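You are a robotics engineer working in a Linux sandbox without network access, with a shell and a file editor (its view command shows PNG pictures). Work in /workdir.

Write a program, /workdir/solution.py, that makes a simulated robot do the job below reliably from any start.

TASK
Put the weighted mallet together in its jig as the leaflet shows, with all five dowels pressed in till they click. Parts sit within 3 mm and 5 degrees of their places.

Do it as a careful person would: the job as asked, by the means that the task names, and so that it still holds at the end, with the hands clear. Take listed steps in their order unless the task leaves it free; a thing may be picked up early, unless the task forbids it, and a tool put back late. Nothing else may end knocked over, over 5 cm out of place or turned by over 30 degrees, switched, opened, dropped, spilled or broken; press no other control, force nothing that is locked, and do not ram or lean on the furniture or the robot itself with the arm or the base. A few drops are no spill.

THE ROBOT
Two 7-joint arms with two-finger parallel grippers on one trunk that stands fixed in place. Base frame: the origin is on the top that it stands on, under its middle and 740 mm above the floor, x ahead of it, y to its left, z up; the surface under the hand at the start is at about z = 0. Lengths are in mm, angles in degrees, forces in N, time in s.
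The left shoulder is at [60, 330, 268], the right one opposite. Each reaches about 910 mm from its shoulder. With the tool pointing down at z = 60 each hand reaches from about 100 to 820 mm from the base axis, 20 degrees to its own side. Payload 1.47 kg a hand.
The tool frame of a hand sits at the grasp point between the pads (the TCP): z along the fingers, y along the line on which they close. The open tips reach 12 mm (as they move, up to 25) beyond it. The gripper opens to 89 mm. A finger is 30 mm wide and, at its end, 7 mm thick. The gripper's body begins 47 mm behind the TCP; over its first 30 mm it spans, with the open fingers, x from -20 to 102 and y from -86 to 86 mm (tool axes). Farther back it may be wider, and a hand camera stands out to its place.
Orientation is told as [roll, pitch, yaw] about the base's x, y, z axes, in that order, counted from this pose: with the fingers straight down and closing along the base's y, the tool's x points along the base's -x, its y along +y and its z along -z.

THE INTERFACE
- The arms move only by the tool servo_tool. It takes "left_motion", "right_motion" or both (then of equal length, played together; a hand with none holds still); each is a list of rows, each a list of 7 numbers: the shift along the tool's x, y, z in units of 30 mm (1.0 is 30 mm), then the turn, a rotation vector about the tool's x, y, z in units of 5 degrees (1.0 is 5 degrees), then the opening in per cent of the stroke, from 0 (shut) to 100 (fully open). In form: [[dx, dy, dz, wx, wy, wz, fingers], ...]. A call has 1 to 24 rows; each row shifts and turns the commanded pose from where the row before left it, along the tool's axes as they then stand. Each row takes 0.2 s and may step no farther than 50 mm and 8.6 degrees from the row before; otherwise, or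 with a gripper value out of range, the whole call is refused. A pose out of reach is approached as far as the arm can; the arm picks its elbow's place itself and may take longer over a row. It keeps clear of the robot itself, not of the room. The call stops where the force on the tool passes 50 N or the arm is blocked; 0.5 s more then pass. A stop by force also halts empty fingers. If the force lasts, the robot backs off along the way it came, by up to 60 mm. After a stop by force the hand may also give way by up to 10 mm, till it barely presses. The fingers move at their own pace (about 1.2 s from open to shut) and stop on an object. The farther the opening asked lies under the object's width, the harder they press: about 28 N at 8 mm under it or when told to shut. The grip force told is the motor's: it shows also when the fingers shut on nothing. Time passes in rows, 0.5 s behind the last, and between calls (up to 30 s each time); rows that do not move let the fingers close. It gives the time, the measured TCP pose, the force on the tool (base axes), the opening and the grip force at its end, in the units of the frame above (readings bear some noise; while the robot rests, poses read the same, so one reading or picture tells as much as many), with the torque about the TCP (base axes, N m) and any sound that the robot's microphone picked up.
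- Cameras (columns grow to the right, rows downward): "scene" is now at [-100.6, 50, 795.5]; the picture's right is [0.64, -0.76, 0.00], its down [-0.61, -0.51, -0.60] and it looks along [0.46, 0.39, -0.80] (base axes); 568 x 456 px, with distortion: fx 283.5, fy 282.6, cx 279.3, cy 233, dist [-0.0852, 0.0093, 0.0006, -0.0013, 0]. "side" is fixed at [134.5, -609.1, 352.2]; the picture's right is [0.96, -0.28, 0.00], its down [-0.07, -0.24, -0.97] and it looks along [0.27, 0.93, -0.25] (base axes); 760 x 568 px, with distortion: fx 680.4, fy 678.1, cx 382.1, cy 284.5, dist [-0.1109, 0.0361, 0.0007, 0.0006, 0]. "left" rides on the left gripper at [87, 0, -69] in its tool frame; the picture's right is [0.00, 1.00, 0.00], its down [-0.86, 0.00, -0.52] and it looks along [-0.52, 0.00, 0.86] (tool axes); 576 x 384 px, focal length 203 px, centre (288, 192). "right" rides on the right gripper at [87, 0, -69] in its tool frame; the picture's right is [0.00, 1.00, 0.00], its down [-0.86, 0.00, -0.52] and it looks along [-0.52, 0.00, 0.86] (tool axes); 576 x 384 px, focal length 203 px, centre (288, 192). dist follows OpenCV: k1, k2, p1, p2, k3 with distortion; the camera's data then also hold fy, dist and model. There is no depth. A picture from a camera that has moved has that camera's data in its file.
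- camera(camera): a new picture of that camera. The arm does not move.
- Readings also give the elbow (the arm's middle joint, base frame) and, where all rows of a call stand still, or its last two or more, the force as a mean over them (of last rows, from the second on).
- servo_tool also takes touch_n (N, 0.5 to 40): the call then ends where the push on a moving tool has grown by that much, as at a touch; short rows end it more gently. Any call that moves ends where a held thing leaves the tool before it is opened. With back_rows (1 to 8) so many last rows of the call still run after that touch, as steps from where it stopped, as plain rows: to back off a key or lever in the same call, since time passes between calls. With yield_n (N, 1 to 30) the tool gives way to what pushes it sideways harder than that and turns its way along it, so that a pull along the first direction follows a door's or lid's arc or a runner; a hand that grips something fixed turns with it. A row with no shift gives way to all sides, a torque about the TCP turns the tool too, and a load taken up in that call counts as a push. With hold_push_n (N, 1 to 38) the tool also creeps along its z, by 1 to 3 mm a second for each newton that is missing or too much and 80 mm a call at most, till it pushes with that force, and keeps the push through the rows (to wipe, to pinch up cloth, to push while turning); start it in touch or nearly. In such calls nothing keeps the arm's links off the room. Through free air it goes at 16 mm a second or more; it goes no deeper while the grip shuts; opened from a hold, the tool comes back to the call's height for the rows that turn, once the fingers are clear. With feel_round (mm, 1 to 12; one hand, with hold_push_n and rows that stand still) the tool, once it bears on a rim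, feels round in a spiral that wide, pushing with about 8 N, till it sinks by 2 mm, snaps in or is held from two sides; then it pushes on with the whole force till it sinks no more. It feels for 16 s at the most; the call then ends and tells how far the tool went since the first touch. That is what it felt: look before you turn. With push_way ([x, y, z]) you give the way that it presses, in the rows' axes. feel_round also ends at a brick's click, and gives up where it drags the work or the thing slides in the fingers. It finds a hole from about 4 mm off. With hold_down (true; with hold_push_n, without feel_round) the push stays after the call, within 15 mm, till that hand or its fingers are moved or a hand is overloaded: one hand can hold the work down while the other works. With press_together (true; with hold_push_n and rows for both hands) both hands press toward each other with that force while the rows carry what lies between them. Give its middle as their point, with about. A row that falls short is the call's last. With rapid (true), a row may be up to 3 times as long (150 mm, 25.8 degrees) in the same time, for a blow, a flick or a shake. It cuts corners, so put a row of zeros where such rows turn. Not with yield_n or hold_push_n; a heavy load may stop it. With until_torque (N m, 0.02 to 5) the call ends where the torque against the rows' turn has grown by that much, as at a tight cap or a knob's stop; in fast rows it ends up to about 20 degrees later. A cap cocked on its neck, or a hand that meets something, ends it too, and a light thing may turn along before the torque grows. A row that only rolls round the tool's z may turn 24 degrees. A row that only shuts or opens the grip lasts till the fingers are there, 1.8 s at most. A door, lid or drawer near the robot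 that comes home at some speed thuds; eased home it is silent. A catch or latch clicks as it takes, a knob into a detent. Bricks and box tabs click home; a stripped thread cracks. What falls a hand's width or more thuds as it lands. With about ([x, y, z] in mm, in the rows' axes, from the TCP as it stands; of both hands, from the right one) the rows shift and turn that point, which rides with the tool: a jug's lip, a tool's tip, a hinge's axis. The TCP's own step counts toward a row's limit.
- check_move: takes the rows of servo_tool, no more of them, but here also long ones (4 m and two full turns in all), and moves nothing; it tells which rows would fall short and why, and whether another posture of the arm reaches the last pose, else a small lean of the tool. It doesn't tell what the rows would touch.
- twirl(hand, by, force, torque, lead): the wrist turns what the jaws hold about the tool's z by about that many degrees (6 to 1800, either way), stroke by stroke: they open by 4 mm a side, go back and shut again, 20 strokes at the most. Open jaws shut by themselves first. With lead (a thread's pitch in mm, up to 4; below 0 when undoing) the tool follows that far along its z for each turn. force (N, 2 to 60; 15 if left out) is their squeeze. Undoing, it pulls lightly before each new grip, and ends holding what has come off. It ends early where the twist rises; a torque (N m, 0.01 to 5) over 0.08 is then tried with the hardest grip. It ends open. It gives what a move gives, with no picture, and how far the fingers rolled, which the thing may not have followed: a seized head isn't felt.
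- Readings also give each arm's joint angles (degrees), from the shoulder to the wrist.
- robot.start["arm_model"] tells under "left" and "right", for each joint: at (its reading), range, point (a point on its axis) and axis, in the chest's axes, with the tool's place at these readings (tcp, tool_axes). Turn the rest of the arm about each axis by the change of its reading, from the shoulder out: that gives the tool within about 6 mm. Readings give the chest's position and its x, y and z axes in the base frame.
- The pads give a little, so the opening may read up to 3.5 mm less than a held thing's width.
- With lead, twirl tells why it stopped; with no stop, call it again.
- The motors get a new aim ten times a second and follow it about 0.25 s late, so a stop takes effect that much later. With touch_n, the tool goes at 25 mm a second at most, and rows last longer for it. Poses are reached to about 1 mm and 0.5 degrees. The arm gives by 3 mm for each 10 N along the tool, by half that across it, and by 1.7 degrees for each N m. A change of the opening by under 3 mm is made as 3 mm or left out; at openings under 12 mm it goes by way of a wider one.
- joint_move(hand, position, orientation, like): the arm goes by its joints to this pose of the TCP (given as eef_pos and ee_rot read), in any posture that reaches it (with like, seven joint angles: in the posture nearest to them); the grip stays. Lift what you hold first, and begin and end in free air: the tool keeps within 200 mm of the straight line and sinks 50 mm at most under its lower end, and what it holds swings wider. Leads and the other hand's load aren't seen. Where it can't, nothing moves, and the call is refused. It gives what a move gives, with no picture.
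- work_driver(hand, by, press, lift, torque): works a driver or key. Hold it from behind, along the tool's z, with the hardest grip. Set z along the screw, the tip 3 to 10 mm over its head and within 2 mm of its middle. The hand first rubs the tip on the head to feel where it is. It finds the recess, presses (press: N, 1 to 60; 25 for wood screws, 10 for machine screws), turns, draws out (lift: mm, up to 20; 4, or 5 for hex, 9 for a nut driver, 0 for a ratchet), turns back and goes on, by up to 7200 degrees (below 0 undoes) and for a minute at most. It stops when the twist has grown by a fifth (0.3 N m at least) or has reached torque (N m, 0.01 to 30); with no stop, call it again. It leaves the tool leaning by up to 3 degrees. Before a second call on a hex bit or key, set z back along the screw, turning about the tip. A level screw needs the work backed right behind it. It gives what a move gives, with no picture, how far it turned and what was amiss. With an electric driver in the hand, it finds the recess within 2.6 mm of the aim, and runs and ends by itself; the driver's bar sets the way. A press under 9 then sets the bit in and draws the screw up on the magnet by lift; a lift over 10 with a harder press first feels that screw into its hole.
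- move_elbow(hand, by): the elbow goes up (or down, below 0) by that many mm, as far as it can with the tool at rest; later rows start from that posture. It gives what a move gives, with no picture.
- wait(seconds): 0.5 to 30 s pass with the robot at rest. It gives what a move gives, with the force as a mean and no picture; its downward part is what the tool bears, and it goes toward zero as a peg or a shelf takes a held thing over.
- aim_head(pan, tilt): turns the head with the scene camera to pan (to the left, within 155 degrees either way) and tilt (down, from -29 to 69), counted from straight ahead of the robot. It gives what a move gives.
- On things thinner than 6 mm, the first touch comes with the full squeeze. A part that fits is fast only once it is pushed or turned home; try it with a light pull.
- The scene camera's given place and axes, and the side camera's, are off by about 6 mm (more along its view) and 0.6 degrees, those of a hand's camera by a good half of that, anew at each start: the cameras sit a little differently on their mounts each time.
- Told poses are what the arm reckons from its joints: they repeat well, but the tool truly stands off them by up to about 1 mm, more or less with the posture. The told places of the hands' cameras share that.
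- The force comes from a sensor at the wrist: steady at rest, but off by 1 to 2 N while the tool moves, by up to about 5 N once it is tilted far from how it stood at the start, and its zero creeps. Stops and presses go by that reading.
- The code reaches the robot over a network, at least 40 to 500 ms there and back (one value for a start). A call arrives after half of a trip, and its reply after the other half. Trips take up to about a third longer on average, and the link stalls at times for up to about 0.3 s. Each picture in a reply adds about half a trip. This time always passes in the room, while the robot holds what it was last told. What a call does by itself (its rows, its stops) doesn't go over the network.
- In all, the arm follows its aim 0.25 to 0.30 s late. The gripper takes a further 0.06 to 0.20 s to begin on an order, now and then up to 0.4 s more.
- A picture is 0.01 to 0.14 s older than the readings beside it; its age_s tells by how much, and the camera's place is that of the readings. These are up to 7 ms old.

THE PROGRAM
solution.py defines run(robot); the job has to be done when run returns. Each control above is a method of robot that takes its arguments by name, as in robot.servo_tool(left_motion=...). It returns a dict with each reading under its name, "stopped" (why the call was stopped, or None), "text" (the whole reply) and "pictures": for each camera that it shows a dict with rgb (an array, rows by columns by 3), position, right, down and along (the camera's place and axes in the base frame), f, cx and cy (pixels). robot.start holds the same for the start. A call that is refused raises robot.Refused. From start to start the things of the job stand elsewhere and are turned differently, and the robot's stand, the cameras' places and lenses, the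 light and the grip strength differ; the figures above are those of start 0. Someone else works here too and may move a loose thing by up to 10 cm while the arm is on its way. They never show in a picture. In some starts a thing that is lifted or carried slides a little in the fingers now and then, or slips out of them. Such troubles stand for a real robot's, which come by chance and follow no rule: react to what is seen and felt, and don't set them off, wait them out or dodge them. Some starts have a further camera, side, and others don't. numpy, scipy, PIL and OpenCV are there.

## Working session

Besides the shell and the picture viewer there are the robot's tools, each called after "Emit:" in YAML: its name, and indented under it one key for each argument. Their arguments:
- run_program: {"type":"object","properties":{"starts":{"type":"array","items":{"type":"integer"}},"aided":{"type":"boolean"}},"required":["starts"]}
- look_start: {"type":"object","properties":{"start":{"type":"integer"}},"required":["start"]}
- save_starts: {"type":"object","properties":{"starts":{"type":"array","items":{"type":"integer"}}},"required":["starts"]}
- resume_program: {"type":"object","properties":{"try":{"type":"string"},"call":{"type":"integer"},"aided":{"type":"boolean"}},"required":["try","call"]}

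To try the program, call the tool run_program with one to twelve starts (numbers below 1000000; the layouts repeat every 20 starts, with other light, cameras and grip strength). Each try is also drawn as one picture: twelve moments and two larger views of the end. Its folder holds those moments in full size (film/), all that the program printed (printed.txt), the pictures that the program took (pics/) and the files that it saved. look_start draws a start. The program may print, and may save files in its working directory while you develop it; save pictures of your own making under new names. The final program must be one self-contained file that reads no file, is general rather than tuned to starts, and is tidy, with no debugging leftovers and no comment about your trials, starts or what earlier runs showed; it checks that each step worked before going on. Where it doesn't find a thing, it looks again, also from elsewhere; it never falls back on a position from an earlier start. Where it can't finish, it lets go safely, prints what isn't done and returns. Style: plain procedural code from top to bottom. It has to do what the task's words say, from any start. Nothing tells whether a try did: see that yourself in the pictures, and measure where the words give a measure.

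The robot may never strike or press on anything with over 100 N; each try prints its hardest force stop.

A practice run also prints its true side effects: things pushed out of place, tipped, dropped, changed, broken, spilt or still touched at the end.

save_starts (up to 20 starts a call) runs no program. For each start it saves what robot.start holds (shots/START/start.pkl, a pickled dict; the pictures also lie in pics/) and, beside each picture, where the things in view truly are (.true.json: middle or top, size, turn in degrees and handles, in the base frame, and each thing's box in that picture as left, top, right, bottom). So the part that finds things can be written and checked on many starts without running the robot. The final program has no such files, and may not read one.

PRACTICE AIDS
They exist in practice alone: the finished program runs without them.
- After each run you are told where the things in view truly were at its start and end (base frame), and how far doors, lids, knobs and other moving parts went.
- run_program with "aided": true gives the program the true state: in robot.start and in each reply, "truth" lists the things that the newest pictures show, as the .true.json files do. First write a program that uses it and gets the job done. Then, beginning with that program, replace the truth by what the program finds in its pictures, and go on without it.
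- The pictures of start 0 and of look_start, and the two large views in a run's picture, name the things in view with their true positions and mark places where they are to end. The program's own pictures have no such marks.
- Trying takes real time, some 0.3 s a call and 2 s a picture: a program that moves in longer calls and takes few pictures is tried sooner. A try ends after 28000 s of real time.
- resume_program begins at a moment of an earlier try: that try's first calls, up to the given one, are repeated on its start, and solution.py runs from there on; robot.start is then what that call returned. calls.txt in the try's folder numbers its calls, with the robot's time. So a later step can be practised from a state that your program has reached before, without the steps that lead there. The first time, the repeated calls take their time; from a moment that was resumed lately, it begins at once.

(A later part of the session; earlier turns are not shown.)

View /tmp/last035.png

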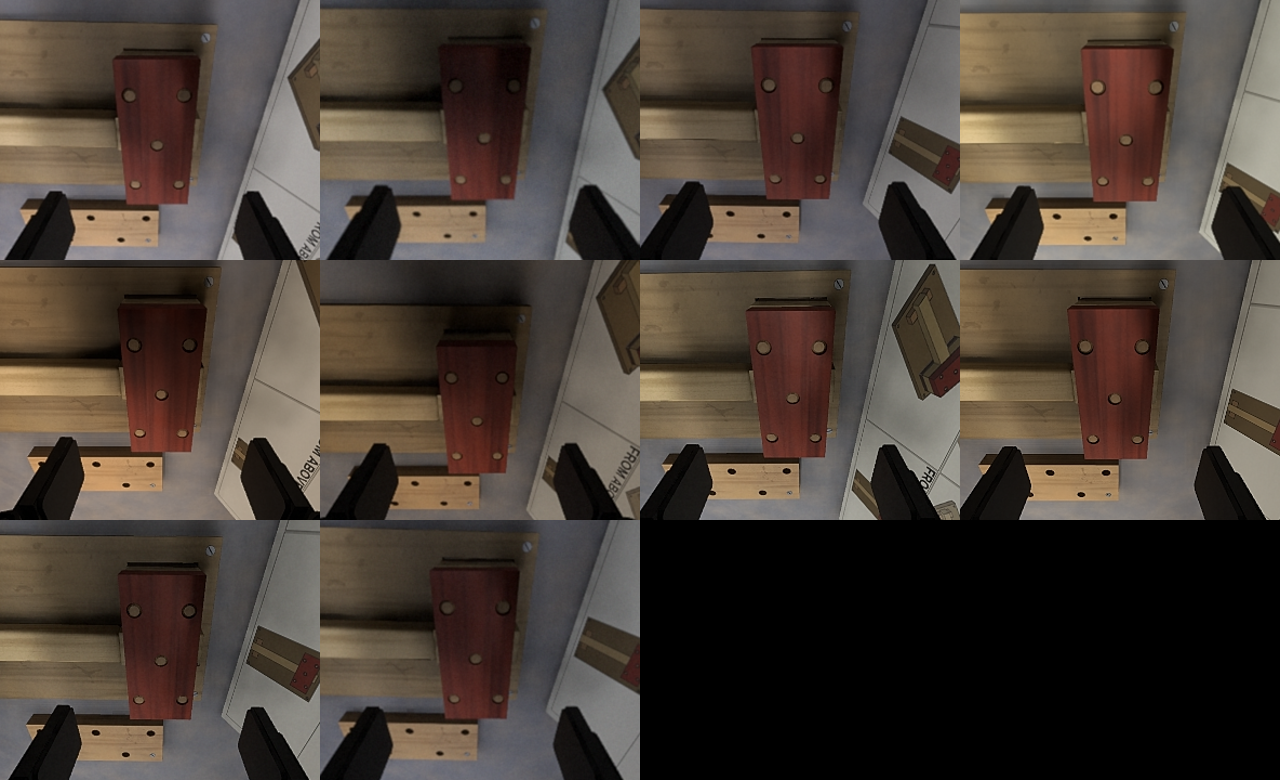

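Emit:
run_program:
  starts: [2010,2011,2012,2013,2014,2015,2016,2017,2018,2019]

```text
start 2010: the program ran to its end; ended at 959 s after 545 calls; force stops 0; side effects: none; picture: runs/036_start2010/film.png
truly, at the start (base frame, mm): marked cheek middle [179.0, 460.0, 9.0], turned 136.0 degrees; mallet handle middle [337.0, 290.0, 11.0], turned -96.0 degrees; red cheek middle [422.0, 415.0, 9.0], turned 172.0 degrees; core block middle [177.0, 19.0, 11.0], turned -156.0 degrees; brass weight middle [255.0, -14.0, 11.0], turned -154.0 degrees; core block middle [399.0, -130.0, 11.0], turned -163.0 degrees; brass weight middle [334.0, 52.0, 11.0], turned 176.0 degrees; dowel middle [308.0, 12.0, 31.0], turned -90.0 degrees; dowel middle [344.0, -32.0, 31.0], turned -90.0 degrees; dowel middle [380.0, 12.0, 31.0], turned -90.0 degrees; dowel middle [416.0, -32.0, 31.0], turned -90.0 degrees; dowel middle [452.0, 12.0, 31.0], turned -90.0 degrees; leaflet middle [658.0, 231.0, 133.0], turned -86.0 degrees; vice screw middle [376.0, -251.0, 18.0], turned -89.0 degrees; vice screw middle [376.0, -321.0, 18.0], turned -91.0 degrees
truly, at the end (base frame, mm): marked cheek middle [465.0, 150.0, 17.0], turned -90.0 degrees; mallet handle middle [371.0, 150.0, 37.0], turned -90.0 degrees; red cheek middle [465.0, 151.0, 57.0], turned -90.0 degrees; core block middle [465.0, 191.0, 37.0], turned -89.0 degrees; brass weight middle [464.0, 192.0, 37.0], turned -143.0 degrees; core block middle [465.0, 109.0, 37.0], turned -90.0 degrees; brass weight middle [465.0, 109.0, 37.0], turned -98.0 degrees; dowel middle [446.0, 191.0, 39.0], turned -114.0 degrees; dowel middle [446.0, 109.0, 39.0], turned -83.0 degrees; dowel middle [465.0, 150.0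, 39.0], turned -85.0 degrees; dowel middle [485.0, 191.0, 39.0], turned -118.0 degrees; dowel middle [485.0, 109.0, 38.0], turned -86.0 degrees; leaflet middle [658.0, 231.0, 133.0], turned -86.0 degrees; vice screw middle [376.0, -386.0, 18.0], turned -88.0 degrees; vice screw middle [376.0, -321.0, 18.0], turned -91.0 degrees; vice screw middle [376.0, -251.0, 18.0], turned -89.0 degrees
Trying again, as the red cheek slipped out of the fingers.
Trying again, as the red cheek slipped out of the fingers.
The mallet is put together.

start 2011: the program ran to its end; ended at 893 s after 464 calls; force stops 0; side effects: none; picture: runs/036_start2011/film.png
truly, at the start (base frame, mm): marked cheek middle [174.0, 608.0, 9.0], turned 135.0 degrees; mallet handle middle [393.0, 511.0, 11.0], turned -102.0 degrees; red cheek middle [446.0, 664.0, 9.0], turned 130.0 degrees; core block middle [185.0, 236.0, 11.0], turned 16.0 degrees; brass weight middle [433.0, 97.0, 11.0], turned 23.0 degrees; core block middle [571.0, 101.0, 11.0], turned 58.0 degrees; brass weight middle [270.0, 237.0, 11.0], turned -111.0 degrees; dowel middle [308.0, 212.0, 31.0], turned -90.0 degrees; dowel middle [344.0, 168.0, 31.0], turned -90.0 degrees; dowel middle [380.0, 212.0, 31.0], turned -90.0 degrees; dowel middle [416.0, 168.0, 31.0], turned -90.0 degrees; dowel middle [452.0, 212.0, 31.0], turned -90.0 degrees; vice screw middle [376.0, -51.0, 18.0], turned -89.0 degrees; vice screw middle [376.0, -121.0, 18.0], turned -91.0 degrees; leaflet middle [664.0, 427.0, 133.0], turned -86.0 degrees; vice screw middle [376.0, -186.0, 18.0], turned -88.0 degrees
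truly, at the end (base frame, mm): marked cheek middle [465.0, 350.0, 17.0], turned -90.0 degrees; mallet handle middle [371.0, 350.0, 37.0], turned -90.0 degrees; red cheek middle [465.0, 350.0, 57.0], turned -90.0 degrees; core block middle [465.0, 390.0, 37.0], turned 90.0 degrees; brass weight middle [465.0, 309.0, 37.0], turned 24.0 degrees; core block middle [466.0, 309.0, 37.0], turned 90.0 degrees; brass weight middle [466.0, 390.0, 37.0], turned -109.0 degrees; dowel middle [445.0, 391.0, 39.0], turned -90.0 degrees; dowel middle [446.0, 308.0, 39.0], turned -89.0 degrees; dowel middle [465.0, 350.0, 39.0], turned -88.0 degrees; dowel middle [484.0, 391.0, 38.0], turned -85.0 degrees; dowel middle [485.0, 309.0, 39.0], turned -90.0 degrees; leaflet middle [664.0, 427.0, 133.0], turned -86.0 degrees; padauk socket knob middle [365.0, -532.0, 17.0], turned -68.0 degrees; vice screw middle [376.0, -186.0, 18.0], turned -88.0 degrees; walnut socket knob middle [365.0, -668.0, 17.0], turned -79.0 degrees
The mallet is put together.

start 2012: the program ran to its end; ended at 817 s after 484 calls; force stops 0; side effects: none; picture: runs/036_start2012/film.png
truly, at the start (base frame, mm): marked cheek middle [240.0, 547.0, 9.0], turned -49.0 degrees; mallet handle middle [298.0, 385.0, 11.0], turned -84.0 degrees; red cheek middle [441.0, 514.0, 9.0], turned -94.0 degrees; core block middle [385.0, -67.0, 11.0], turned 37.0 degrees; brass weight middle [479.0, 33.0, 11.0], turned -133.0 degrees; core block middle [508.0, -72.0, 11.0], turned -50.0 degrees; brass weight middle [252.0, -37.0, 11.0], turned 69.0 degrees; dowel middle [308.0, 112.0, 31.0], turned -90.0 degrees; dowel middle [344.0, 68.0, 31.0], turned -90.0 degrees; dowel middle [380.0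, 112.0, 31.0], turned -90.0 degrees; dowel middle [416.0, 68.0, 31.0], turned -90.0 degrees; dowel middle [452.0, 112.0, 31.0], turned -90.0 degrees; vice screw middle [376.0, -151.0, 18.0], turned -89.0 degrees; vice screw middle [376.0, -221.0, 18.0], turned -91.0 degrees; leaflet middle [662.0, 256.0, 133.0], turned -94.0 degrees; vice screw middle [376.0, -286.0, 18.0], turned -88.0 degrees
truly, at the end (base frame, mm): marked cheek middle [464.0, 249.0, 17.0], turned 90.0 degrees; mallet handle middle [371.0, 250.0, 37.0], turned -90.0 degrees; red cheek middle [464.0, 249.0, 57.0], turned -90.0 degrees; core block middle [464.0, 290.0, 37.0], turned 90.0 degrees; brass weight middle [464.0, 208.0, 37.0], turned -85.0 degrees; core block middle [465.0, 208.0, 37.0], turned 90.0 degrees; brass weight middle [464.0, 290.0, 37.0], turned 73.0 degrees; dowel middle [445.0, 290.0, 39.0], turned -88.0 degrees; dowel middle [445.0, 208.0, 38.0], turned -83.0 degrees; dowel middle [464.0, 249.0, 39.0], turned -81.0 degrees; dowel middle [484.0, 290.0, 39.0], turned -88.0 degrees; dowel middle [484.0, 208.0, 39.0], turned -86.0 degrees; leaflet middle [662.0, 256.0, 133.0], turned -94.0 degrees; vice screw middle [376.0, -286.0, 18.0], turned -88.0 degrees; vice screw middle [376.0, -221.0, 18.0], turned -91.0 degrees; padauk socket knob middle [365.0, -632.0, 17.0], turned -68.0 degrees
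The mallet is put together.

start 2013: the program ran to its end; ended at 789 s after 497 calls; force stops 0; side effects: none; picture: runs/036_start2013/film.png
truly, at the start (base frame, mm): marked cheek middle [247.0, 364.0, 9.0], turned -82.0 degrees; mallet handle middle [306.0, 241.0, 11.0], turned -89.0 degrees; red cheek middle [463.0, 385.0, 9.0], turned -163.0 degrees; core block middle [132.0, -4.0, 11.0], turned -144.0 degrees; brass weight middle [512.0, -186.0, 11.0], turned 65.0 degrees; core block middle [417.0, -209.0, 11.0], turned 116.0 degrees; brass weight middle [166.0, -256.0, 11.0], turned 8.0 degrees; dowel middle [258.0, -38.0, 31.0], turned -90.0 degrees; dowel middle [294.0, -82.0, 31.0], turned -90.0 degrees; dowel middle [330.0, -38.0, 31.0], turned -90.0 degrees; dowel middle [366.0, -82.0, 31.0], turned -90.0 degrees; dowel middle [402.0, -38.0, 31.0], turned -90.0 degrees; vice screw middle [326.0, -301.0, 18.0], turned -89.0 degrees; leaflet middle [615.0, 82.0, 133.0], turned -90.0 degrees; vice screw middle [326.0, -371.0, 18.0], turned -91.0 degrees; vice screw middle [326.0, -436.0, 18.0], turned -88.0 degrees
truly, at the end (base frame, mm): marked cheek middle [415.0, 100.0, 17.0], turned 90.0 degrees; mallet handle middle [321.0, 100.0, 37.0], turned -90.0 degrees; red cheek middle [414.0, 101.0, 57.0], turned -90.0 degrees; core block middle [415.0, 142.0, 37.0], turned -90.0 degrees; brass weight middle [415.0, 59.0, 37.0], turned 63.0 degrees; core block middle [415.0, 59.0, 37.0], turned -89.0 degrees; brass weight middle [416.0, 142.0, 37.0], turned -32.0 degrees; dowel middle [395.0, 141.0, 39.0], turned -80.0 degrees; dowel middle [396.0, 59.0, 39.0], turned -90.0 degrees; dowel middle [415.0, 100.0, 38.0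], turned -83.0 degrees; dowel middle [434.0, 142.0, 38.0], turned -83.0 degrees; dowel middle [435.0, 60.0, 39.0], turned -91.0 degrees; leaflet middle [615.0, 82.0, 133.0], turned -90.0 degrees; vice screw middle [326.0, -436.0, 18.0], turned -88.0 degrees; vice screw middle [326.0, -371.0, 18.0], turned -91.0 degrees; vice screw middle [326.0, -301.0, 18.0], turned -89.0 degrees
The mallet is put together.

start 2014: the program ran to its end; ended at 867 s after 501 calls; force stops 0; side effects: none; picture: runs/036_start2014/film.png
truly, at the start (base frame, mm): marked cheek middle [176.0, 264.0, 9.0], turned -105.0 degrees; mallet handle middle [459.0, 423.0, 11.0], turned -168.0 degrees; red cheek middle [282.0, 452.0, 9.0], turned 130.0 degrees; core block middle [177.0, -146.0, 11.0], turned 55.0 degrees; brass weight middle [525.0, -129.0, 11.0], turned 6.0 degrees; core block middle [524.0, 49.0, 11.0], turned -111.0 degrees; brass weight middle [183.0, 31.0, 11.0], turned -138.0 degrees; dowel middle [308.0, 62.0, 31.0], turned -90.0 degrees; dowel middle [344.0, 18.0, 31.0], turned -90.0 degrees; dowel middle [380.0, 62.0, 31.0], turned -90.0 degrees; dowel middle [416.0, 18.0, 31.0], turned -90.0 degrees; dowel middle [452.0, 62.0, 31.0], turned -90.0 degrees; vice screw middle [376.0, -201.0, 18.0], turned -89.0 degrees; leaflet middle [678.0, 189.0, 133.0], turned -89.0 degrees; vice screw middle [376.0, -271.0, 18.0], turned -91.0 degrees; vice screw middle [376.0, -336.0, 18.0], turned -88.0 degrees
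truly, at the end (base frame, mm): marked cheek middle [465.0, 200.0, 17.0], turned -90.0 degrees; mallet handle middle [371.0, 200.0, 37.0], turned -90.0 degrees; red cheek middle [465.0, 200.0, 57.0], turned -90.0 degrees; core block middle [465.0, 241.0, 37.0], turned 89.0 degrees; brass weight middle [466.0, 159.0, 37.0], turned 14.0 degrees; core block middle [465.0, 159.0, 37.0], turned -90.0 degrees; brass weight middle [465.0, 241.0, 37.0], turned -140.0 degrees; dowel middle [446.0, 241.0, 39.0], turned -84.0 degrees; dowel middle [445.0, 159.0, 39.0], turned -90.0 degrees; dowel middle [465.0, 200.0, 38.0], turned -82.0 degrees; dowel middle [485.0, 241.0, 39.0], turned -89.0 degrees; dowel middle [484.0, 159.0, 39.0], turned -84.0 degrees; leaflet middle [678.0, 189.0, 133.0], turned -89.0 degrees; vice screw middle [376.0, -336.0, 18.0], turned -88.0 degrees; vice screw middle [376.0, -271.0, 18.0], turned -91.0 degrees; vice screw middle [376.0, -201.0, 18.0], turned -89.0 degrees
Trying again, as the handle slipped out of the fingers.
The mallet is put together.

start 2015: the program ran to its end; ended at 1291 s after 392 calls; force stops 0; side effects: none; picture: runs/036_start2015/film.png
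truly, at the start (base frame, mm): marked cheek middle [234.0, 378.0, 9.0], turned 179.0 degrees; mallet handle middle [310.0, 248.0, 11.0], turned -89.0 degrees; red cheek middle [387.0, 368.0, 9.0], turned 82.0 degrees; core block middle [285.0, -201.0, 11.0], turned -9.0 degrees; brass weight middle [179.0, -200.0, 11.0], turned -156.0 degrees; core block middle [398.0, -153.0, 11.0], turned 124.0 degrees; brass weight middle [149.0, -103.0, 11.0], turned -163.0 degrees; dowel middle [258.0, -38.0, 31.0], turned -90.0 degrees; dowel middle [294.0, -82.0, 31.0], turned -90.0 degrees; dowel middle [330.0, -38.0, 31.0], turned -90.0 degrees; dowel middle [366.0, -82.0, 31.0], turned -90.0 degrees; dowel middle [402.0, -38.0, 31.0], turned -90.0 degrees; leaflet middle [619.0, 117.0, 133.0], turned -89.0 degrees; vice screw middle [326.0, -301.0, 18.0], turned -89.0 degrees; vice screw middle [326.0, -371.0, 18.0], turned -91.0 degrees; vice screw middle [326.0, -436.0, 18.0], turned -88.0 degrees
truly, at the end (base frame, mm): marked cheek middle [191.0, 446.0, 9.0], turned 180.0 degrees; mallet handle middle [310.0, 248.0, 11.0], turned -89.0 degrees; red cheek middle [387.0, 368.0, 9.0], turned 82.0 degrees; core block middle [285.0, -201.0, 11.0], turned -9.0 degrees; brass weight middle [179.0, -200.0, 11.0], turned -156.0 degrees; core block middle [398.0, -153.0, 11.0], turned 124.0 degrees; brass weight middle [149.0, -103.0, 11.0], turned -163.0 degrees; dowel middle [258.0, -38.0, 31.0], turned -90.0 degrees; dowel middle [294.0, -82.0, 31.0], turned -90.0 degrees; dowel middle [330.0, -38.0, 31.0], turned -90.0 degrees; dowel middle [366.0, -82.0, 31.0], turned -90.0 degrees; dowel middle [402.0, -38.0, 31.0], turned -90.0 degrees; vice screw middle [326.0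, -436.0, 18.0], turned -88.0 degrees; vice screw middle [326.0, -371.0, 18.0], turned -91.0 degrees; vice screw middle [326.0, -301.0, 18.0], turned -89.0 degrees; leaflet middle [624.0, -610.0, 133.0], turned -90.0 degrees
Trying again, as the fingers did not get down to the marked cheek.
Trying again, as there is no way to take hold of the marked cheek.
Trying again, as there is no way to take hold of the marked cheek.
Trying again, as there is no way to take hold of the marked cheek.
Trying again, as there is no way to take hold of the marked cheek.
Trying again, as there is no way to take hold of the marked cheek.
Trying again, as there is no way to take hold of the marked cheek.
Trying again, as there is no way to take hold of the marked cheek.
Trying again, as there is no way to take hold of the marked cheek.
Trying again, as there is no way to take hold of the marked cheek.
Trying again, as there is no way to take hold of the marked cheek.
Trying again, as the marked cheek was not found.
Trying again, as there is no way to take hold of the marked cheek.
Trying again, as the marked cheek was not found.
Trying again, as there is no way to take hold of the marked cheek.
Trying again, as the marked cheek was not found.
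Giving up, as the marked cheek could not be put in its place. Not in place: marked cheek, dowel, dowel, dowel, dowel, dowel, handle, block, block, weight, weight, red cheek

start 2016: the program ran to its end; ended at 809 s after 487 calls; force stops 0; side effects: none; picture: runs/036_start2016/film.png
truly, at the start (base frame, mm): marked cheek middle [215.0, 410.0, 9.0], turned -17.0 degrees; mallet handle middle [422.0, 311.0, 11.0], turned -96.0 degrees; red cheek middle [424.0, 424.0, 9.0], turned 85.0 degrees; core block middle [151.0, -7.0, 11.0], turned -90.0 degrees; brass weight middle [257.0, -38.0, 11.0], turned -91.0 degrees; core block middle [189.0, -235.0, 11.0], turned 49.0 degrees; brass weight middle [435.0, -130.0, 11.0], turned 142.0 degrees; dowel middle [308.0, 12.0, 31.0], turned -90.0 degrees; dowel middle [344.0, -32.0, 31.0], turned -90.0 degrees; dowel middle [380.0, 12.0, 31.0], turned -90.0 degrees; dowel middle [416.0, -32.0, 31.0], turned -90.0 degrees; dowel middle [452.0, 12.0, 31.0], turned -90.0 degrees; vice screw middle [376.0, -251.0, 18.0], turned -89.0 degrees; vice screw middle [376.0, -321.0, 18.0], turned -91.0 degrees; leaflet middle [673.0, 87.0, 133.0], turned -88.0 degrees; vice screw middle [376.0, -386.0, 18.0], turned -88.0 degrees
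truly, at the end (base frame, mm): marked cheek middle [465.0, 150.0, 17.0], turned 90.0 degrees; mallet handle middle [370.0, 150.0, 37.0], turned -90.0 degrees; red cheek middle [464.0, 150.0, 57.0], turned 90.0 degrees; core block middle [464.0, 190.0, 37.0], turned -90.0 degrees; brass weight middle [464.0, 190.0, 37.0], turned -8.0 degrees; core block middle [465.0, 109.0, 37.0], turned 91.0 degrees; brass weight middle [465.0, 109.0, 37.0], turned 150.0 degrees; dowel middle [445.0, 191.0, 39.0], turned -82.0 degrees; dowel middle [445.0, 109.0, 39.0], turned -92.0 degrees; dowel middle [465.0, 150.0, 38.0], turned -78.0 degrees; dowel middle [484.0, 191.0, 38.0], turned -82.0 degrees; dowel middle [484.0, 109.0, 38.0], turned -79.0 degrees; leaflet middle [673.0, 87.0, 133.0], turned -88.0 degrees; vice screw middle [376.0, -386.0, 18.0], turned -88.0 degrees; vice screw middle [376.0, -321.0, 18.0], turned -91.0 degrees; vice screw middle [376.0, -251.0, 18.0], turned -89.0 degrees
Trying again, as the weight slipped out of the fingers.
The mallet is put together.

start 2017: the program ran to its end; ended at 843 s after 504 calls; force stops 0; side effects: none; picture: runs/036_start2017/film.png
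truly, at the start (base frame, mm): marked cheek middle [255.0, 324.0, 9.0], turned -14.0 degrees; mallet handle middle [371.0, 225.0, 11.0], turned -91.0 degrees; red cheek middle [398.0, 391.0, 9.0], turned -94.0 degrees; core block middle [187.0, -119.0, 11.0], turned -16.0 degrees; brass weight middle [440.0, -164.0, 11.0], turned -64.0 degrees; core block middle [567.0, -138.0, 11.0], turned 83.0 degrees; brass weight middle [123.0, -19.0, 11.0], turned 51.0 degrees; dowel middle [308.0, -38.0, 31.0], turned -90.0 degrees; dowel middle [344.0, -82.0, 31.0], turned -90.0 degrees; dowel middle [380.0, -38.0, 31.0], turned -90.0 degrees; dowel middle [416.0, -82.0, 31.0], turned -90.0 degrees; dowel middle [452.0, -38.0, 31.0], turned -90.0 degrees; vice screw middle [376.0, -301.0, 18.0], turned -89.0 degrees; leaflet middle [672.0, 131.0, 133.0], turned -90.0 degrees; vice screw middle [376.0, -371.0, 18.0], turned -91.0 degrees; vice screw middle [376.0, -436.0, 18.0], turned -88.0 degrees
truly, at the end (base frame, mm): marked cheek middle [465.0, 100.0, 17.0], turned 90.0 degrees; mallet handle middle [371.0, 100.0, 37.0], turned -90.0 degrees; red cheek middle [465.0, 100.0, 57.0], turned -90.0 degrees; core block middle [465.0, 141.0, 37.0], turned 90.0 degrees; brass weight middle [465.0, 59.0, 37.0], turned -54.0 degrees; core block middle [465.0, 59.0, 37.0], turned 90.0 degrees; brass weight middle [465.0, 141.0, 37.0], turned 57.0 degrees; dowel middle [446.0, 141.0, 39.0], turned -81.0 degrees; dowel middle [446.0, 59.0, 39.0], turned -87.0 degrees; dowel middle [465.0, 100.0, 39.0], turned -83.0 degrees; dowel middle [485.0, 141.0, 39.0], turned -85.0 degrees; dowel middle [485.0, 59.0, 39.0], turned -88.0 degrees; leaflet middle [672.0, 131.0, 133.0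], turned -90.0 degrees; vice screw middle [376.0, -436.0, 18.0], turned -88.0 degrees; vice screw middle [376.0, -371.0, 18.0], turned -91.0 degrees; vice screw middle [376.0, -301.0, 18.0], turned -89.0 degrees
Trying again, as the fingers did not close on the weight.
The mallet is put together.

start 2018: the program ran to its end; ended at 1373 s after 637 calls; force stops 0; side effects: none; picture: runs/036_start2018/film.png
truly, at the start (base frame, mm): marked cheek middle [153.0, 143.0, 9.0], turned -102.0 degrees; mallet handle middle [377.0, 252.0, 11.0], turned -95.0 degrees; red cheek middle [450.0, 376.0, 9.0], turned -107.0 degrees; core block middle [155.0, -202.0, 11.0], turned -126.0 degrees; brass weight middle [210.0, -118.0, 11.0], turned -37.0 degrees; core block middle [457.0, -201.0, 11.0], turned 72.0 degrees; brass weight middle [632.0, -208.0, 11.0], turned -33.0 degrees; dowel middle [308.0, -38.0, 31.0], turned -90.0 degrees; dowel middle [344.0, -82.0, 31.0], turned -90.0 degrees; dowel middle [380.0, -38.0, 31.0], turned -90.0 degrees; dowel middle [416.0, -82.0, 31.0], turned -90.0 degrees; dowel middle [452.0, -38.0, 31.0], turned -90.0 degrees; vice screw middle [376.0, -301.0, 18.0], turned -89.0 degrees; leaflet middle [659.0, 133.0, 133.0], turned -96.0 degrees; vice screw middle [376.0, -371.0, 18.0], turned -91.0 degrees; vice screw middle [376.0, -436.0, 18.0], turned -88.0 degrees
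truly, at the end (base frame, mm): marked cheek middle [465.0, 101.0, 17.0], turned -90.0 degrees; mallet handle middle [371.0, 101.0, 37.0], turned -90.0 degrees; red cheek middle [465.0, 101.0, 57.0], turned 89.0 degrees; core block middle [466.0, 142.0, 37.0], turned -91.0 degrees; brass weight middle [465.0, 142.0, 37.0], turned -32.0 degrees; core block middle [464.0, 59.0, 37.0], turned 89.0 degrees; brass weight middle [464.0, 59.0, 37.0], turned -36.0 degrees; dowel middle [446.0, 142.0, 39.0], turned -81.0 degrees; dowel middle [445.0, 60.0, 39.0], turned -89.0 degrees; dowel middle [465.0, 101.0, 39.0], turned -82.0 degrees; dowel middle [485.0, 141.0, 39.0], turned -89.0 degrees; dowel middle [484.0, 59.0, 39.0], turned -84.0 degrees; leaflet middle [659.0, 133.0, 133.0], turned -96.0 degrees; vice screw middle [376.0, -436.0, 18.0], turned -88.0 degrees; vice screw middle [376.0, -371.0, 18.0], turned -91.0 degrees; vice screw middle [376.0, -301.0, 18.0], turned -89.0 degrees
Trying again, as the marked cheek slipped out of the fingers.
Trying again, as the handle slipped out of the fingers.
Trying again, as the fingers did not get down to the handle.
The mallet is put together.

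start 2019: the program ran to its end; ended at 830 s after 469 calls; force stops 0; side effects: none; picture: runs/036_start2019/film.png
truly, at the start (base frame, mm): marked cheek middle [170.0, 458.0, 9.0], turned 110.0 degrees; mallet handle middle [368.0, 358.0, 11.0], turned -97.0 degrees; red cheek middle [461.0, 496.0, 9.0], turned -26.0 degrees; core block middle [277.0, -48.0, 11.0], turned 85.0 degrees; brass weight middle [282.0, -134.0, 11.0], turned -51.0 degrees; core block middle [237.0, 33.0, 11.0], turned 178.0 degrees; brass weight middle [473.0, -82.0, 11.0], turned 125.0 degrees; dowel middle [308.0, 62.0, 31.0], turned -90.0 degrees; dowel middle [344.0, 18.0, 31.0], turned -90.0 degrees; dowel middle [380.0, 62.0, 31.0], turned -90.0 degrees; dowel middle [416.0, 18.0, 31.0], turned -90.0 degrees; dowel middle [452.0, 62.0, 31.0], turned -90.0 degrees; leaflet middle [647.0, 145.0, 133.0], turned -97.0 degrees; vice screw middle [376.0, -201.0, 18.0], turned -89.0 degrees; vice screw middle [376.0, -271.0, 18.0], turned -91.0 degrees
truly, at the end (base frame, mm): marked cheek middle [465.0, 201.0, 17.0], turned -90.0 degrees; mallet handle middle [370.0, 200.0, 37.0], turned -90.0 degrees; red cheek middle [465.0, 201.0, 57.0], turned 90.0 degrees; core block middle [464.0, 159.0, 37.0], turned 90.0 degrees; brass weight middle [464.0, 242.0, 37.0], turned -59.0 degrees; core block middle [464.0, 242.0, 37.0], turned -90.0 degrees; brass weight middle [465.0, 159.0, 37.0], turned 123.0 degrees; dowel middle [445.0, 242.0, 39.0], turned -82.0 degrees; dowel middle [445.0, 160.0, 39.0], turned -75.0 degrees; dowel middle [465.0, 201.0, 39.0], turned -90.0 degrees; dowel middle [484.0, 242.0, 38.0], turned -82.0 degrees; dowel middle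 [484.0, 160.0, 38.0], turned -83.0 degrees; leaflet middle [647.0, 145.0, 133.0], turned -97.0 degrees; vice screw middle [376.0, -336.0, 18.0], turned -88.0 degrees; vice screw middle [376.0, -271.0, 18.0], turned -91.0 degrees; vice screw middle [376.0, -201.0, 18.0], turned -89.0 degrees
The mallet is put together.
```

View /workdir/runs/036_start2015/film.png

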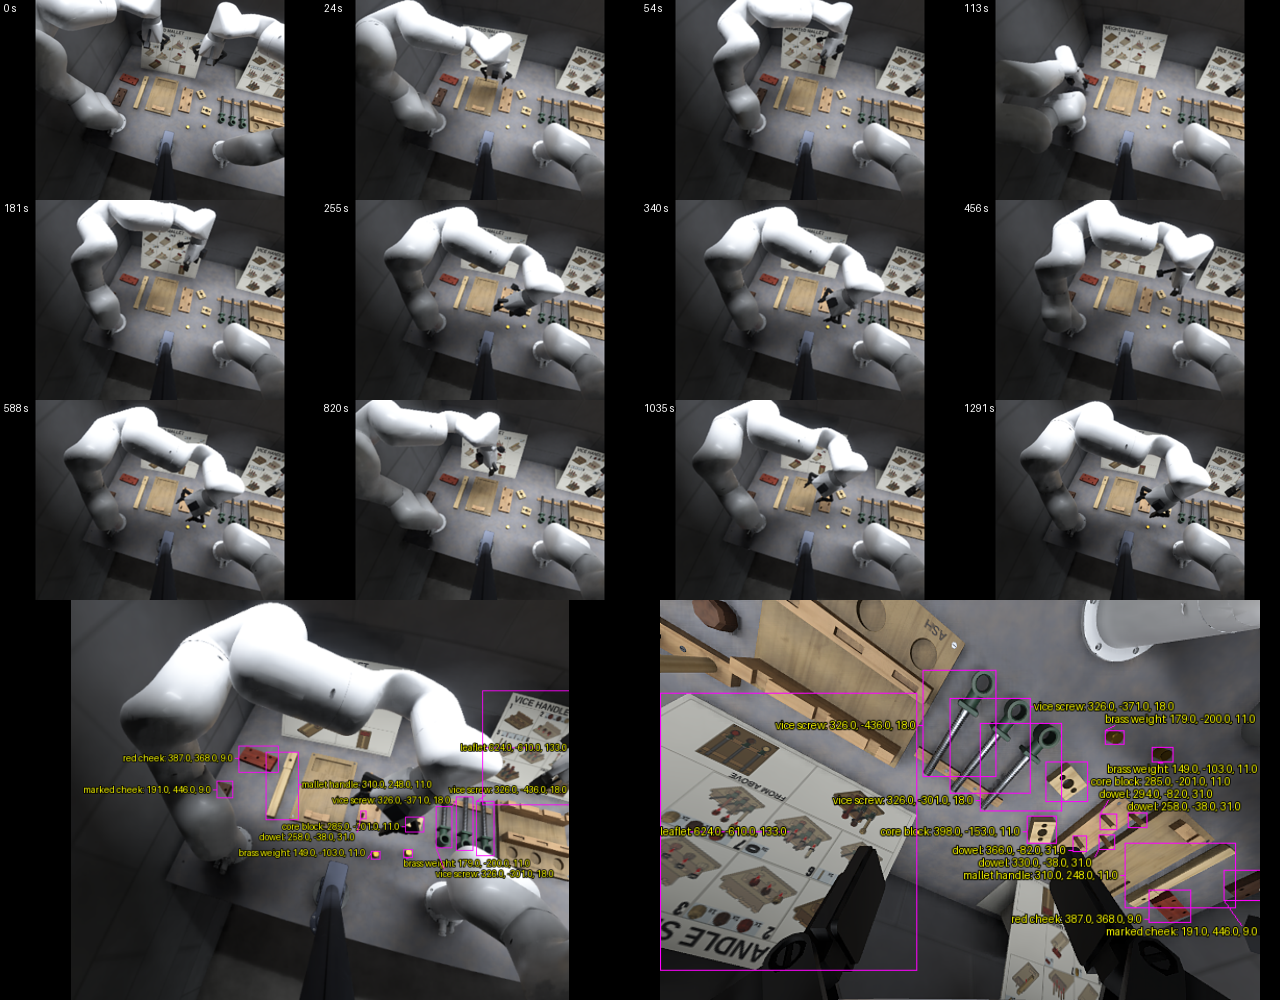

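```bash
cd /workdir && sed -n 30,75p runs/036_start2015/calls.txt | tr '\n' ';'; ls runs/036_start2015/pics | head -50 | tr '\n' ' '; cat dev.py; cat mkres.py; sed -n 140,396p src/p1.py
```

```text
30 85.0 s joint_move;31 86.1 s wait;32 86.2 s camera;33 88.4 s servo_tool;34 89.5 s servo_tool;35 92.4 s servo_tool;36 93.8 s servo_tool;37 95.1 s servo_tool;38 98.7 s joint_move;39 99.9 s joint_move;40 101.0 s wait;41 101.1 s camera;42 113.4 s wait;43 113.5 s camera;44 131.8 s wait;45 132.0 s camera;46 147.5 s wait;47 147.6 s camera;48 164.3 s joint_move;49 166.3 s joint_move;50 168.2 s joint_move;51 169.3 s wait;52 169.4 s camera;53 171.1 s joint_move;54 172.2 s wait;55 172.3 s camera;56 181.4 s joint_move;57 183.4 s joint_move;58 185.8 s joint_move;59 186.9 s wait;60 187.0 s camera;61 189.9 s joint_move;62 191.0 s wait;63 191.2 s camera;64 195.0 s joint_move;65 197.3 s joint_move;66 198.4 s wait;67 198.6 s camera;68 202.2 s joint_move;69 203.3 s wait;70 203.4 s camera;71 234.6 s wait;72 234.7 s camera;73 254.7 s wait;74 254.9 s camera;75 273.9 s joint_move;000_left.json 000_left.png 000_right.json 000_right.png 000_scene.json 000_scene.png 000_side.json 000_side.png 011_left.json 011_left.png 015_left.json 015_left.png 019_left.json 019_left.png 024_left.json 024_left.png 028_left.json 028_left.png 034_left.json 034_left.png 038_left.json 038_left.png 042_left.json 042_left.png 053_left.json 053_left.png 056_left.json 056_left.png 059_left.json 059_left.png 062_left.json 062_left.png 068_left.json 068_left.png 071_left.json 071_left.png 077_left.json 077_left.png 081_left.json 081_left.png 085_left.json 085_left.png 089_left.json 089_left.png 092_left.json 092_left.png 095_left.json 095_left.png 099_left.json 099_left.png """offline harness: exec the sources"""
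import pickle, json, time, sys
src=''.join(open(f'/workdir/src/{p}.py').read() for p in ('p1','p2','p3','p4') if __import__('os').path.exists(f'/workdir/src/{p}.py'))
exec(compile(src,'sol','exec'))
from tools import load, sheet, gam
from lay import L
class Mock:
    class Refused(Exception): pass
    def __init__(s,start): s.start=start
def true_jig(s):
    d=[i[1] for i in L[s%20] if i[0]=='dowel']
    kx=380 if min(abs(np.array([p[0] for p in d])[:,None]-np.array([308,344,380,416,452])).min(1))<2 else 330
    p=d[0];i=round((p[0]-kx+72)/36);ky=p[1]-(22 if i%2==0 else -22)
    return np.array([kx+85,ky+160.])
def draw(view,rgb,ths,scale=2,g=0.7):
    im=cv2.resize(gam(np.asarray(rgb),g),None,fx=scale,fy=scale,interpolation=cv2.INTER_CUBIC)
    for t in ths:
        if 'edges' in KINDS[t['kind']]:
            pts,_=edges_facing(t['kind'],t['pose'],camera_of(view)[:3,3])
            if not len(pts): continue
            pts=pts[in_sight(view,pts,blockers_of(t))]
        elif t['kind'] in('leaflet','wall'):
            b=KINDS[t['kind']]['boxes'][0]
            pts=carried(t['pose'],[(0,y,0) for y in range(-210,211,10)]+[(0,y,z) for y in (-210,210) for z in range(0,330,10)] if t['kind']=='leaflet' else [(x,0,0) for x in range(-400,400,10)])
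        else: continue
        px,d=project(view,pts)
        for p in px[d>30]: cv2.circle(im,tuple(int(v) for v in np.clip(np.round(((p+0.5)*scale-0.5)*16),-1e6,1e6)),16,(0,0,255) if t['kind']!='dowel' else (255,0,255),-1,cv2.LINE_AA,4)
    return im
def restore(path):
    """put the state of a saved look back; gives view, record"""
    d=load(path)
    if 'model' not in robot_state: begin(Mock(load('/workdir/shots/0/start.pkl')))
    robot_state['reading']=d['reading']; things[:]=d['things']; robot_state['mount']=dict(d['mount']); robot_state['grey']=d['grey']
    robot_state['load']={}
    if d['held']: robot_state['load'][d['hand']]={'thing':things[d['held'][0]],'grip':d['held'][1],'first grip':d['held'][1],'width':d['held'][2]}
    return view_from(d['hand'],d['pic']),d
def show(paths,out='v/a.png',cols=2,crop=None,scale=2,marks=True):
    ims=[]
    for p in paths:
        v,d=restore(p); im=draw(v,d['pic']['rgb'],others_than() if marks else [],scale)
        if crop: im=im[crop[2]*scale:crop[3]*scale,crop[0]*scale:crop[1]*scale]
        im=np.ascontiguousarray(im); cv2.putText(im,p[-8:-4],(5,18),0,0.6,(255,255,0),2); ims.append(im)
    sheet(ims,cols,out)
def first_views(run,n=7):
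    """views of the survey, masked with the things known at the first look after it"""
    k=1
    while load(f'runs/{run}/v{k:03d}.pkl')['tag'][0]=='look_at': k+=1
    vs=[restore(f'runs/{run}/v{i:03d}.pkl')[0] for i in range(1,k)]
    restore(f'runs/{run}/v{k:03d}.pkl'); robot_state['first views']=with_known_edges(vs)
    robot_state['spots']=[middle_of(t)*(1,1,0) for t in things if t['kind'] in LOOSE_PARTS and not t.get('lost')]
    return vs
def tell(t): return f"{t['kind']} {middle_of(t).round(1)} tilt {tilt_of(t['pose']):.1f} head {heading_of(t['pose'][:3,0]):.0f}/{heading_of(t['pose'][:3,2]):.0f}"
def tell_plan(p):
    if not p: return None
    s=f"{p['hand']} wrist {p['wrist']} at {p['tool'][:3,3].round()} head {heading_of(p['tool'][:3,0]):.0f} tilt {angle_between(p['tool'][:3,2],(0,0,-1)):.0f}"
    return s+(f" DRAG {(carried(p['motion'],p['tool'][:3,3])-p['tool'][:3,3]).round()} twist {heading_of(p['motion'][:3,0]):.0f}" if 'motion' in p else f" w {p['width']}+{p['spare']} to {'final' if p['site']['final'] else p['site']['frame'][:3,3].round()} release {p['site']['release']} stance {tilt_of(p['site']['resting']):.0f}")
"""mkres.py run look : writes src/x_res.py, which goes on from that look of a dev run; prints the call to resume at"""
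exec(open('dev.py').read())
import base64, sys, zlib
run,n=sys.argv[1],int(sys.argv[2])
first_views(run); v,d=restore(f'runs/{run}/v{n:03d}.pkl')
cams=[l.split()[0] for l in open(f'runs/{run}/calls.txt') if 'camera' in l]
def plain(o):
    if isinstance(o,np.ndarray): return {'__a':o.tolist()}
    if isinstance(o,dict): return {k:plain(x) for k,x in o.items()}
    if isinstance(o,(list,tuple)): return [plain(x) for x in o]
    if isinstance(o,np.generic): return o.item()
    return o
S=plain(dict(things=d['things'],mount=d['mount'],grey=d['grey'],spots=robot_state['spots'],model=load('shots/0/start.pkl')['arm_model']))
open('src/x_res.py','w').write(f'''

# ======== dev only: resume
import json
def _hook(o): return np.array(o['__a']) if '__a' in o else o
_S = json.loads({json.dumps(json.dumps(S))}, object_hook=_hook)
def _run(robot):
    robot.start['arm_model'] = _S['model']
    robot.start.update({{k: v for k, v in robot.wait(seconds=0.5).items() if k != 'pictures'}})
    begin(robot)
    things[:] = _S['things']
    robot_state.update(mount=_S['mount'], grey={{h: g.astype(np.float32) for h, g in _S['grey'].items()}}, spots=_S['spots'], calibrated={{'left'}})
    robot_state['first views'] = []
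    to_do = [s for s in STEPS if not any(t.get('fixed') and in_place(t, site_of(s)) for t in all_of(s[0]))]
    print('The rest:', [s[0] for s in to_do])
    try:
        while to_do:
            to_do.remove(do_step([step for step in to_do if step[0] == to_do[0][0]]))
        print('The mallet is put together.')
    except Trouble as trouble:
        print('Giving up', trouble)
''')
print('resume at call',cams[n-1])


def box_corners(box):
    return np.array(list(itertools.product(box[0:2], box[2:4], box[4:6])), float)


def box_skin(box, spacing):
    """Points all over the faces of a box."""
    ticks = [np.linspace(a, b, max(2, math.ceil((b - a) / spacing) + 1)) for a, b in zip(box[0::2], box[1::2])]
    points = np.array(list(itertools.product(*ticks)))
    return points[(np.isclose(points, box[0::2]) | np.isclose(points, box[1::2])).any(1)]


def is_round(thing):
    return 'radius' in KINDS[thing['kind']]


def body_corners(kind):
    """The corners of each convex body of a kind."""
    spec = KINDS[kind]
    if 'radius' in spec:
        radius, chamfer, height = spec['radius'], spec['chamfer'], spec['boxes'][0][5]
        rings = [(radius - chamfer, 0), (radius, chamfer), (radius, height - chamfer), (radius - chamfer, height)]
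        angles = np.radians(np.arange(0, 360, 18))
        return [np.array([(r * math.cos(a), r * math.sin(a), z) for r, z in rings for a in angles])]
    bodies = []
    for box, bevel in itertools.zip_longest(spec['boxes'], spec.get('bevels', []), fillvalue=0):
        narrow = np.add(box, (0, 0, bevel, -bevel, 0, 0))
        low = np.add(box, (0, 0, 0, 0, bevel, -bevel))
        bodies.append(np.unique(np.vstack([box_corners(narrow), box_corners(low)]), axis=0))
    return bodies


def edge_samples(a, b, normal_a, normal_b):
    count = max(1, round(np.linalg.norm(b - a) / 5))
    return [np.r_[a + (b - a) * (i + 0.5) / count, unit(b - a), normal_a, normal_b] for i in range(count)]


def model_edges(kind):
    """Rows of points on a kind's edges: place, direction, and the normals of the two faces."""
    spec, rows = KINDS[kind], []
    for corners in body_corners(kind):
        hull = ConvexHull(corners)
        normals = hull.equations[:, :3]
        for i, neighbours in enumerate(hull.neighbors):
            for j in neighbours:
                if j > i and normals[i] @ normals[j] < 0.999:
                    ends = corners[np.intersect1d(hull.simplices[i], hull.simplices[j])]
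                    rows += edge_samples(*ends - spec.get('eased', 0) * (normals[i] + normals[j]), normals[i], normals[j])
    top, up, down = spec['boxes'][0][5], (0, 0, 1), (0, 0, -1)
    for x, y, radius in spec.get('holes', []):
        for a in np.linspace(0, 2 * np.pi, 12 if radius < 8 else 20, endpoint=False):
            c, s = math.cos(a), math.sin(a)
            rows.append(np.r_[x + radius * c, y + radius * s, top, -s, c, 0, up, down])
    if 'pocket' in spec:
        x, y, _ = spec['pocket']
        rim = np.array([(x, y, top), (-x, y, top), (-x, -y, top), (x, -y, top)], float)
        for a, b in zip(rim, np.roll(rim, 1, axis=0)):
            rows += edge_samples(a, b, up, down)
    return np.array(rows)


def prepare_models():
    for kind, spec in KINDS.items():
        if 'hue' in spec:
            spec['edges'] = model_edges(kind)
            spec['corners'] = np.vstack(body_corners(kind))
            spec['middle'] = (spec['corners'].min(0) + spec['corners'].max(0)) / 2
            spec['skin'] = np.vstack([box_skin(box, 10) for box in spec['boxes']])
            if 'radius' in spec:
                ring = [turn(z=a)[:2, 0] * spec['radius'] for a in range(0, 360, 45)]
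                spec['skin'] = np.array([(x, y, z) for x, y in ring for z in np.linspace(0, spec['boxes'][0][5], 7)])


def resting_pose(kind, stance):
    """The pose of a thing that is turned by stance and rests with its middle over the origin."""
    pose = stance @ shift(*-KINDS[kind]['middle'])
    return shift(z=-carried(pose, KINDS[kind]['corners'])[:, 2].min()) @ pose


def middle_of(thing):
    return carried(thing['pose'], KINDS[thing['kind']]['middle'])


def foot_of(thing):
    return carried(thing['pose'], KINDS[thing['kind']]['corners'])[:, 2].min()


def all_of(kind):
    return [thing for thing in things if thing['kind'] == kind]


def others_than(*left_out):
    return [thing for thing in things if all(thing is not out for out in left_out) and not thing.get('lost')]


def hollow_boxes(spec):
    """The boxes of a kind, with its pocket left free."""
    if 'pocket' not in spec:
        return spec['boxes']
    (x0, x1, y0, y1, z0, z1), (x, y, floor) = spec['boxes'][0], spec['pocket']
    return [(x0, -x, y0, y1, z0, z1), (x, x1, y0, y1, z0, z1), (x0, x1, y0, -y, z0, z1), (x0, x1, y, y1, z0, z1),
            (x0, x1, y0, y1, -20, floor)] + spec['boxes'][1:]


def solids_of(chosen):
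    """The boxes of these things: frames that map points into them, half sizes, corner radii."""
    frames, halves, radii = [], [], []
    for thing in chosen:
        spec = KINDS[thing['kind']]
        for box in thing.get('boxes') or hollow_boxes(spec):
            low, high = np.array(box[0::2], float), np.array(box[1::2], float)
            frames.append(inverse(thing['pose'] @ shift(*(low + high) / 2)))
            halves.append((high - low) / 2)
            radii.append(thing.get('radius') or spec.get('radius', 0.0))
    return np.reshape(frames, (-1, 4, 4)), np.reshape(halves, (-1, 3)), np.array(radii, float)


def corner_distance(a, b):
    """How far a point is outside a square corner, from how far it is beyond each of its sides."""
    return np.sqrt(np.maximum(a, 0) ** 2 + np.maximum(b, 0) ** 2) + np.minimum(np.maximum(a, b), 0)


def solid_distances(points, solids):
    """For each solid, the distances of the points from it."""
    frames, halves, radii = solids
    x, y, z = (np.abs(frames[:, :3, :3] @ points.T + frames[:, :3, 3:]) - halves[..., None]).transpose(1, 0, 2)
    sideways = corner_distance(x + radii[:, None], y + radii[:, None]) - radii[:, None]
    return corner_distance(sideways, z)


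def solids_near(solids, point, reach):
    near = solid_distances(np.array([point]), solids)[:, 0] < reach
    return tuple(part[near] for part in solids)


def clearances(points, solids):
    """How far each point is from the nearest solid or the table."""
    return np.vstack([solid_distances(points, solids), points[:, 2]]).min(0)


# ---------------------------------------------------------------- The shape and reach of the arms

def fingertip(gap):
    """How far the tips stand beyond the TCP at this opening."""
    return -29.9 + math.sqrt(55 ** 2 - ((gap - 17) / 2) ** 2)


def finger_boxes(gap, grow=0.0):
    """Pads, knuckles and links of both fingers, widened outward by grow."""
    tip, boxes = fingertip(gap), []
    for thickness, start, end in ((7.5, 0, 16), (13, 16, 37), (22, 37, 52), (42, 52, 110)):
        inner, outer = gap / 2, gap / 2 + thickness + grow
        for y0, y1 in ((inner, outer), (-outer, -inner)):
            boxes.append((-15 - grow, 15 + grow, y0, y1, tip - end, tip - start))
    return boxes


def hand_points(gap, grow=0.0):
    """Points all over the gripper and its camera, in the tool frame."""
    known, key = robot_state['hand points'], (round(gap), grow)
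    if key not in known:
        body = [(-24, 24, -56, 56, -80, -47), (-39, 39, -56, 56, -180, -80), (39, 103, -25, 25, -115, -59)]
        fingers = finger_boxes(gap, grow)
        known[key] = np.vstack([box_skin(box, 6) for box in fingers[:4]]
                               + [box_skin(box, 12) for box in fingers[4:6]]
                               + [box_skin(box, 22) for box in fingers[6:] + body])
    return known[key]


def forward(hand, joints):
    """The tool's pose at these joint angles, and a point and the axis of each joint."""
    model = robot_state['model'][hand]
    rotation, offset, points, axes = np.eye(3), np.array([0, 0, SHOULDERS[hand][2]]), [], []
    for point, axis, change in zip(model['point'], model['axis'], np.radians(joints - model['at'])):
        points.append(rotation @ point + offset)
        axes.append(rotation @ axis)
        rotation = rotation @ cv2.Rodrigues(axis * change)[0]
        offset = points[-1] - rotation @ point
    tool = shift(*(rotation @ model['tcp'] + offset))
    tool[:3, :3] = rotation @ model['tool_axes'].T
    return tool, np.array(points), np.array(axes)


def solve_joints(hand, tool, seed):
    """Joint angles near the seed that give this pose with the seed's third joint, or None."""
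    joints, free = np.array(seed, float), [0, 1, 3, 4, 5, 6]
    for _ in range(30):
        now, points, axes = forward(hand, joints)
        error = np.r_[(tool[:3, 3] - now[:3, 3]) / 300, cv2.Rodrigues(tool[:3, :3] @ now[:3, :3].T)[0][:, 0]]
        if np.abs(error).max() < 3e-4:
            joints = (joints + 180) % 360 - 180
            return joints if within_limits(hand, joints) else None
        jacobian = np.vstack([np.cross(axes, now[:3, 3] - points).T / 300, axes.T])[:, free]
        step = jacobian.T @ np.linalg.solve(jacobian @ jacobian.T + 1e-4 * np.eye(6), error)
        joints[free] += np.degrees(step) * min(1, 0.5 / np.abs(step).max())
    return None


def within_limits(hand, joints):
    """Whether the joints are in their ranges, with the upper arm well away from the trunk."""
    low, high = robot_state['model'][hand]['range'].T
    return np.all((joints > low + 2.5) & (joints < high - 2.5)) and abs(joints[0]) < 130 and joints[1] > -74


def arm_balls(hand, joints):
    """The tool's pose, and the centres and radii of balls that cover the arm from the shoulder on."""
    tool, points, axes = forward(hand, joints)
    shoulder, elbow, wrist = points[1] - 68 * axes[1], points[3] + 75 * axes[3], points[5]
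    centres = [points[1], shoulder, *np.linspace(shoulder, points[2], 4)[1:], points[3],
               *np.linspace(elbow, wrist, 5), wrist - 60 * axes[5], points[6], points[6] + 60 * tool[:3, 2]]
    return tool, np.array(centres), np.array([58] * 5 + [55] * 3 + [48] * 4 + [45] * 2)


def arm_bodies(hand, joints):
    """An arm as things for the other arm to keep clear of, with the wide berth that the robot asks for."""
    tool, centres, radii = arm_balls(hand, joints)
    links = [dict(kind='link', pose=shift(*centre), boxes=[(-r - 52, r + 52, -r - 52, r + 52, -r - 25, r + 25)])
             for centre, r in zip(centres, radii)]
    return links + [dict(kind='wall', pose=tool, boxes=[(-40, 103, -88, 88, -180, 25)])]


def arm_clearance(hand, joints, solids):
    """How far the arm is from the solids, and its wrist from its own shoulder."""
    _, centres, radii = arm_balls(hand, joints)
    own = np.linalg.norm(centres[:3, None] - centres[None, -4:], axis=2) - radii[:3, None] - radii[None, -4:]
    return min((clearances(centres[2:-1], solids) - radii[2:-1]).min(), own.min() + 15)


def side_of(joints):
    """Whether the wrist is upright (0) or turned over to one side (1 or -1). A held thing bars a change of that."""
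    return int(np.sign(joints[4])) if abs(joints[4]) > 90 else 0


def keeps_side(joints, wrist):
    return 98 < wrist * joints[4] < 168 if wrist else abs(joints[4]) < 82


def posture_for(hand, tools, solids, wrist):
    """Joint angles for the last of these poses, in a posture that reaches all of them safely; or None."""
    reach = max(np.linalg.norm(carried(tool, (0, 0, -247)) - SHOULDERS[hand]) for tool in tools)
    if reach > 700:
        return None
    side = -1 if hand == 'left' else 1
    bearing = heading_of(carried(tools[0], (0, 0, -247)) - SHOULDERS[hand])
    roll = side * (bearing - heading_of(tools[0][:3, 1]) - 90)
    for swivel in (25, -25, 0, 40, -40, 55, -55, 75, -75) if wrist else (0, 20, -20, 40, -40, 60, -60, 80, -80):
        joints = np.array([side * bearing - swivel, -10, swivel, 135, 0, 50, roll], float)
        if wrist:
            joints += (0, -10, 0, 20, 180, -90, 180)
        for tool in tools:
            joints = solve_joints(hand, tool, joints)
            if joints is None or not keeps_side(joints, wrist) or arm_clearance(hand, joints, solids) < 25:
                break
        else:
            return joints
    return None
```

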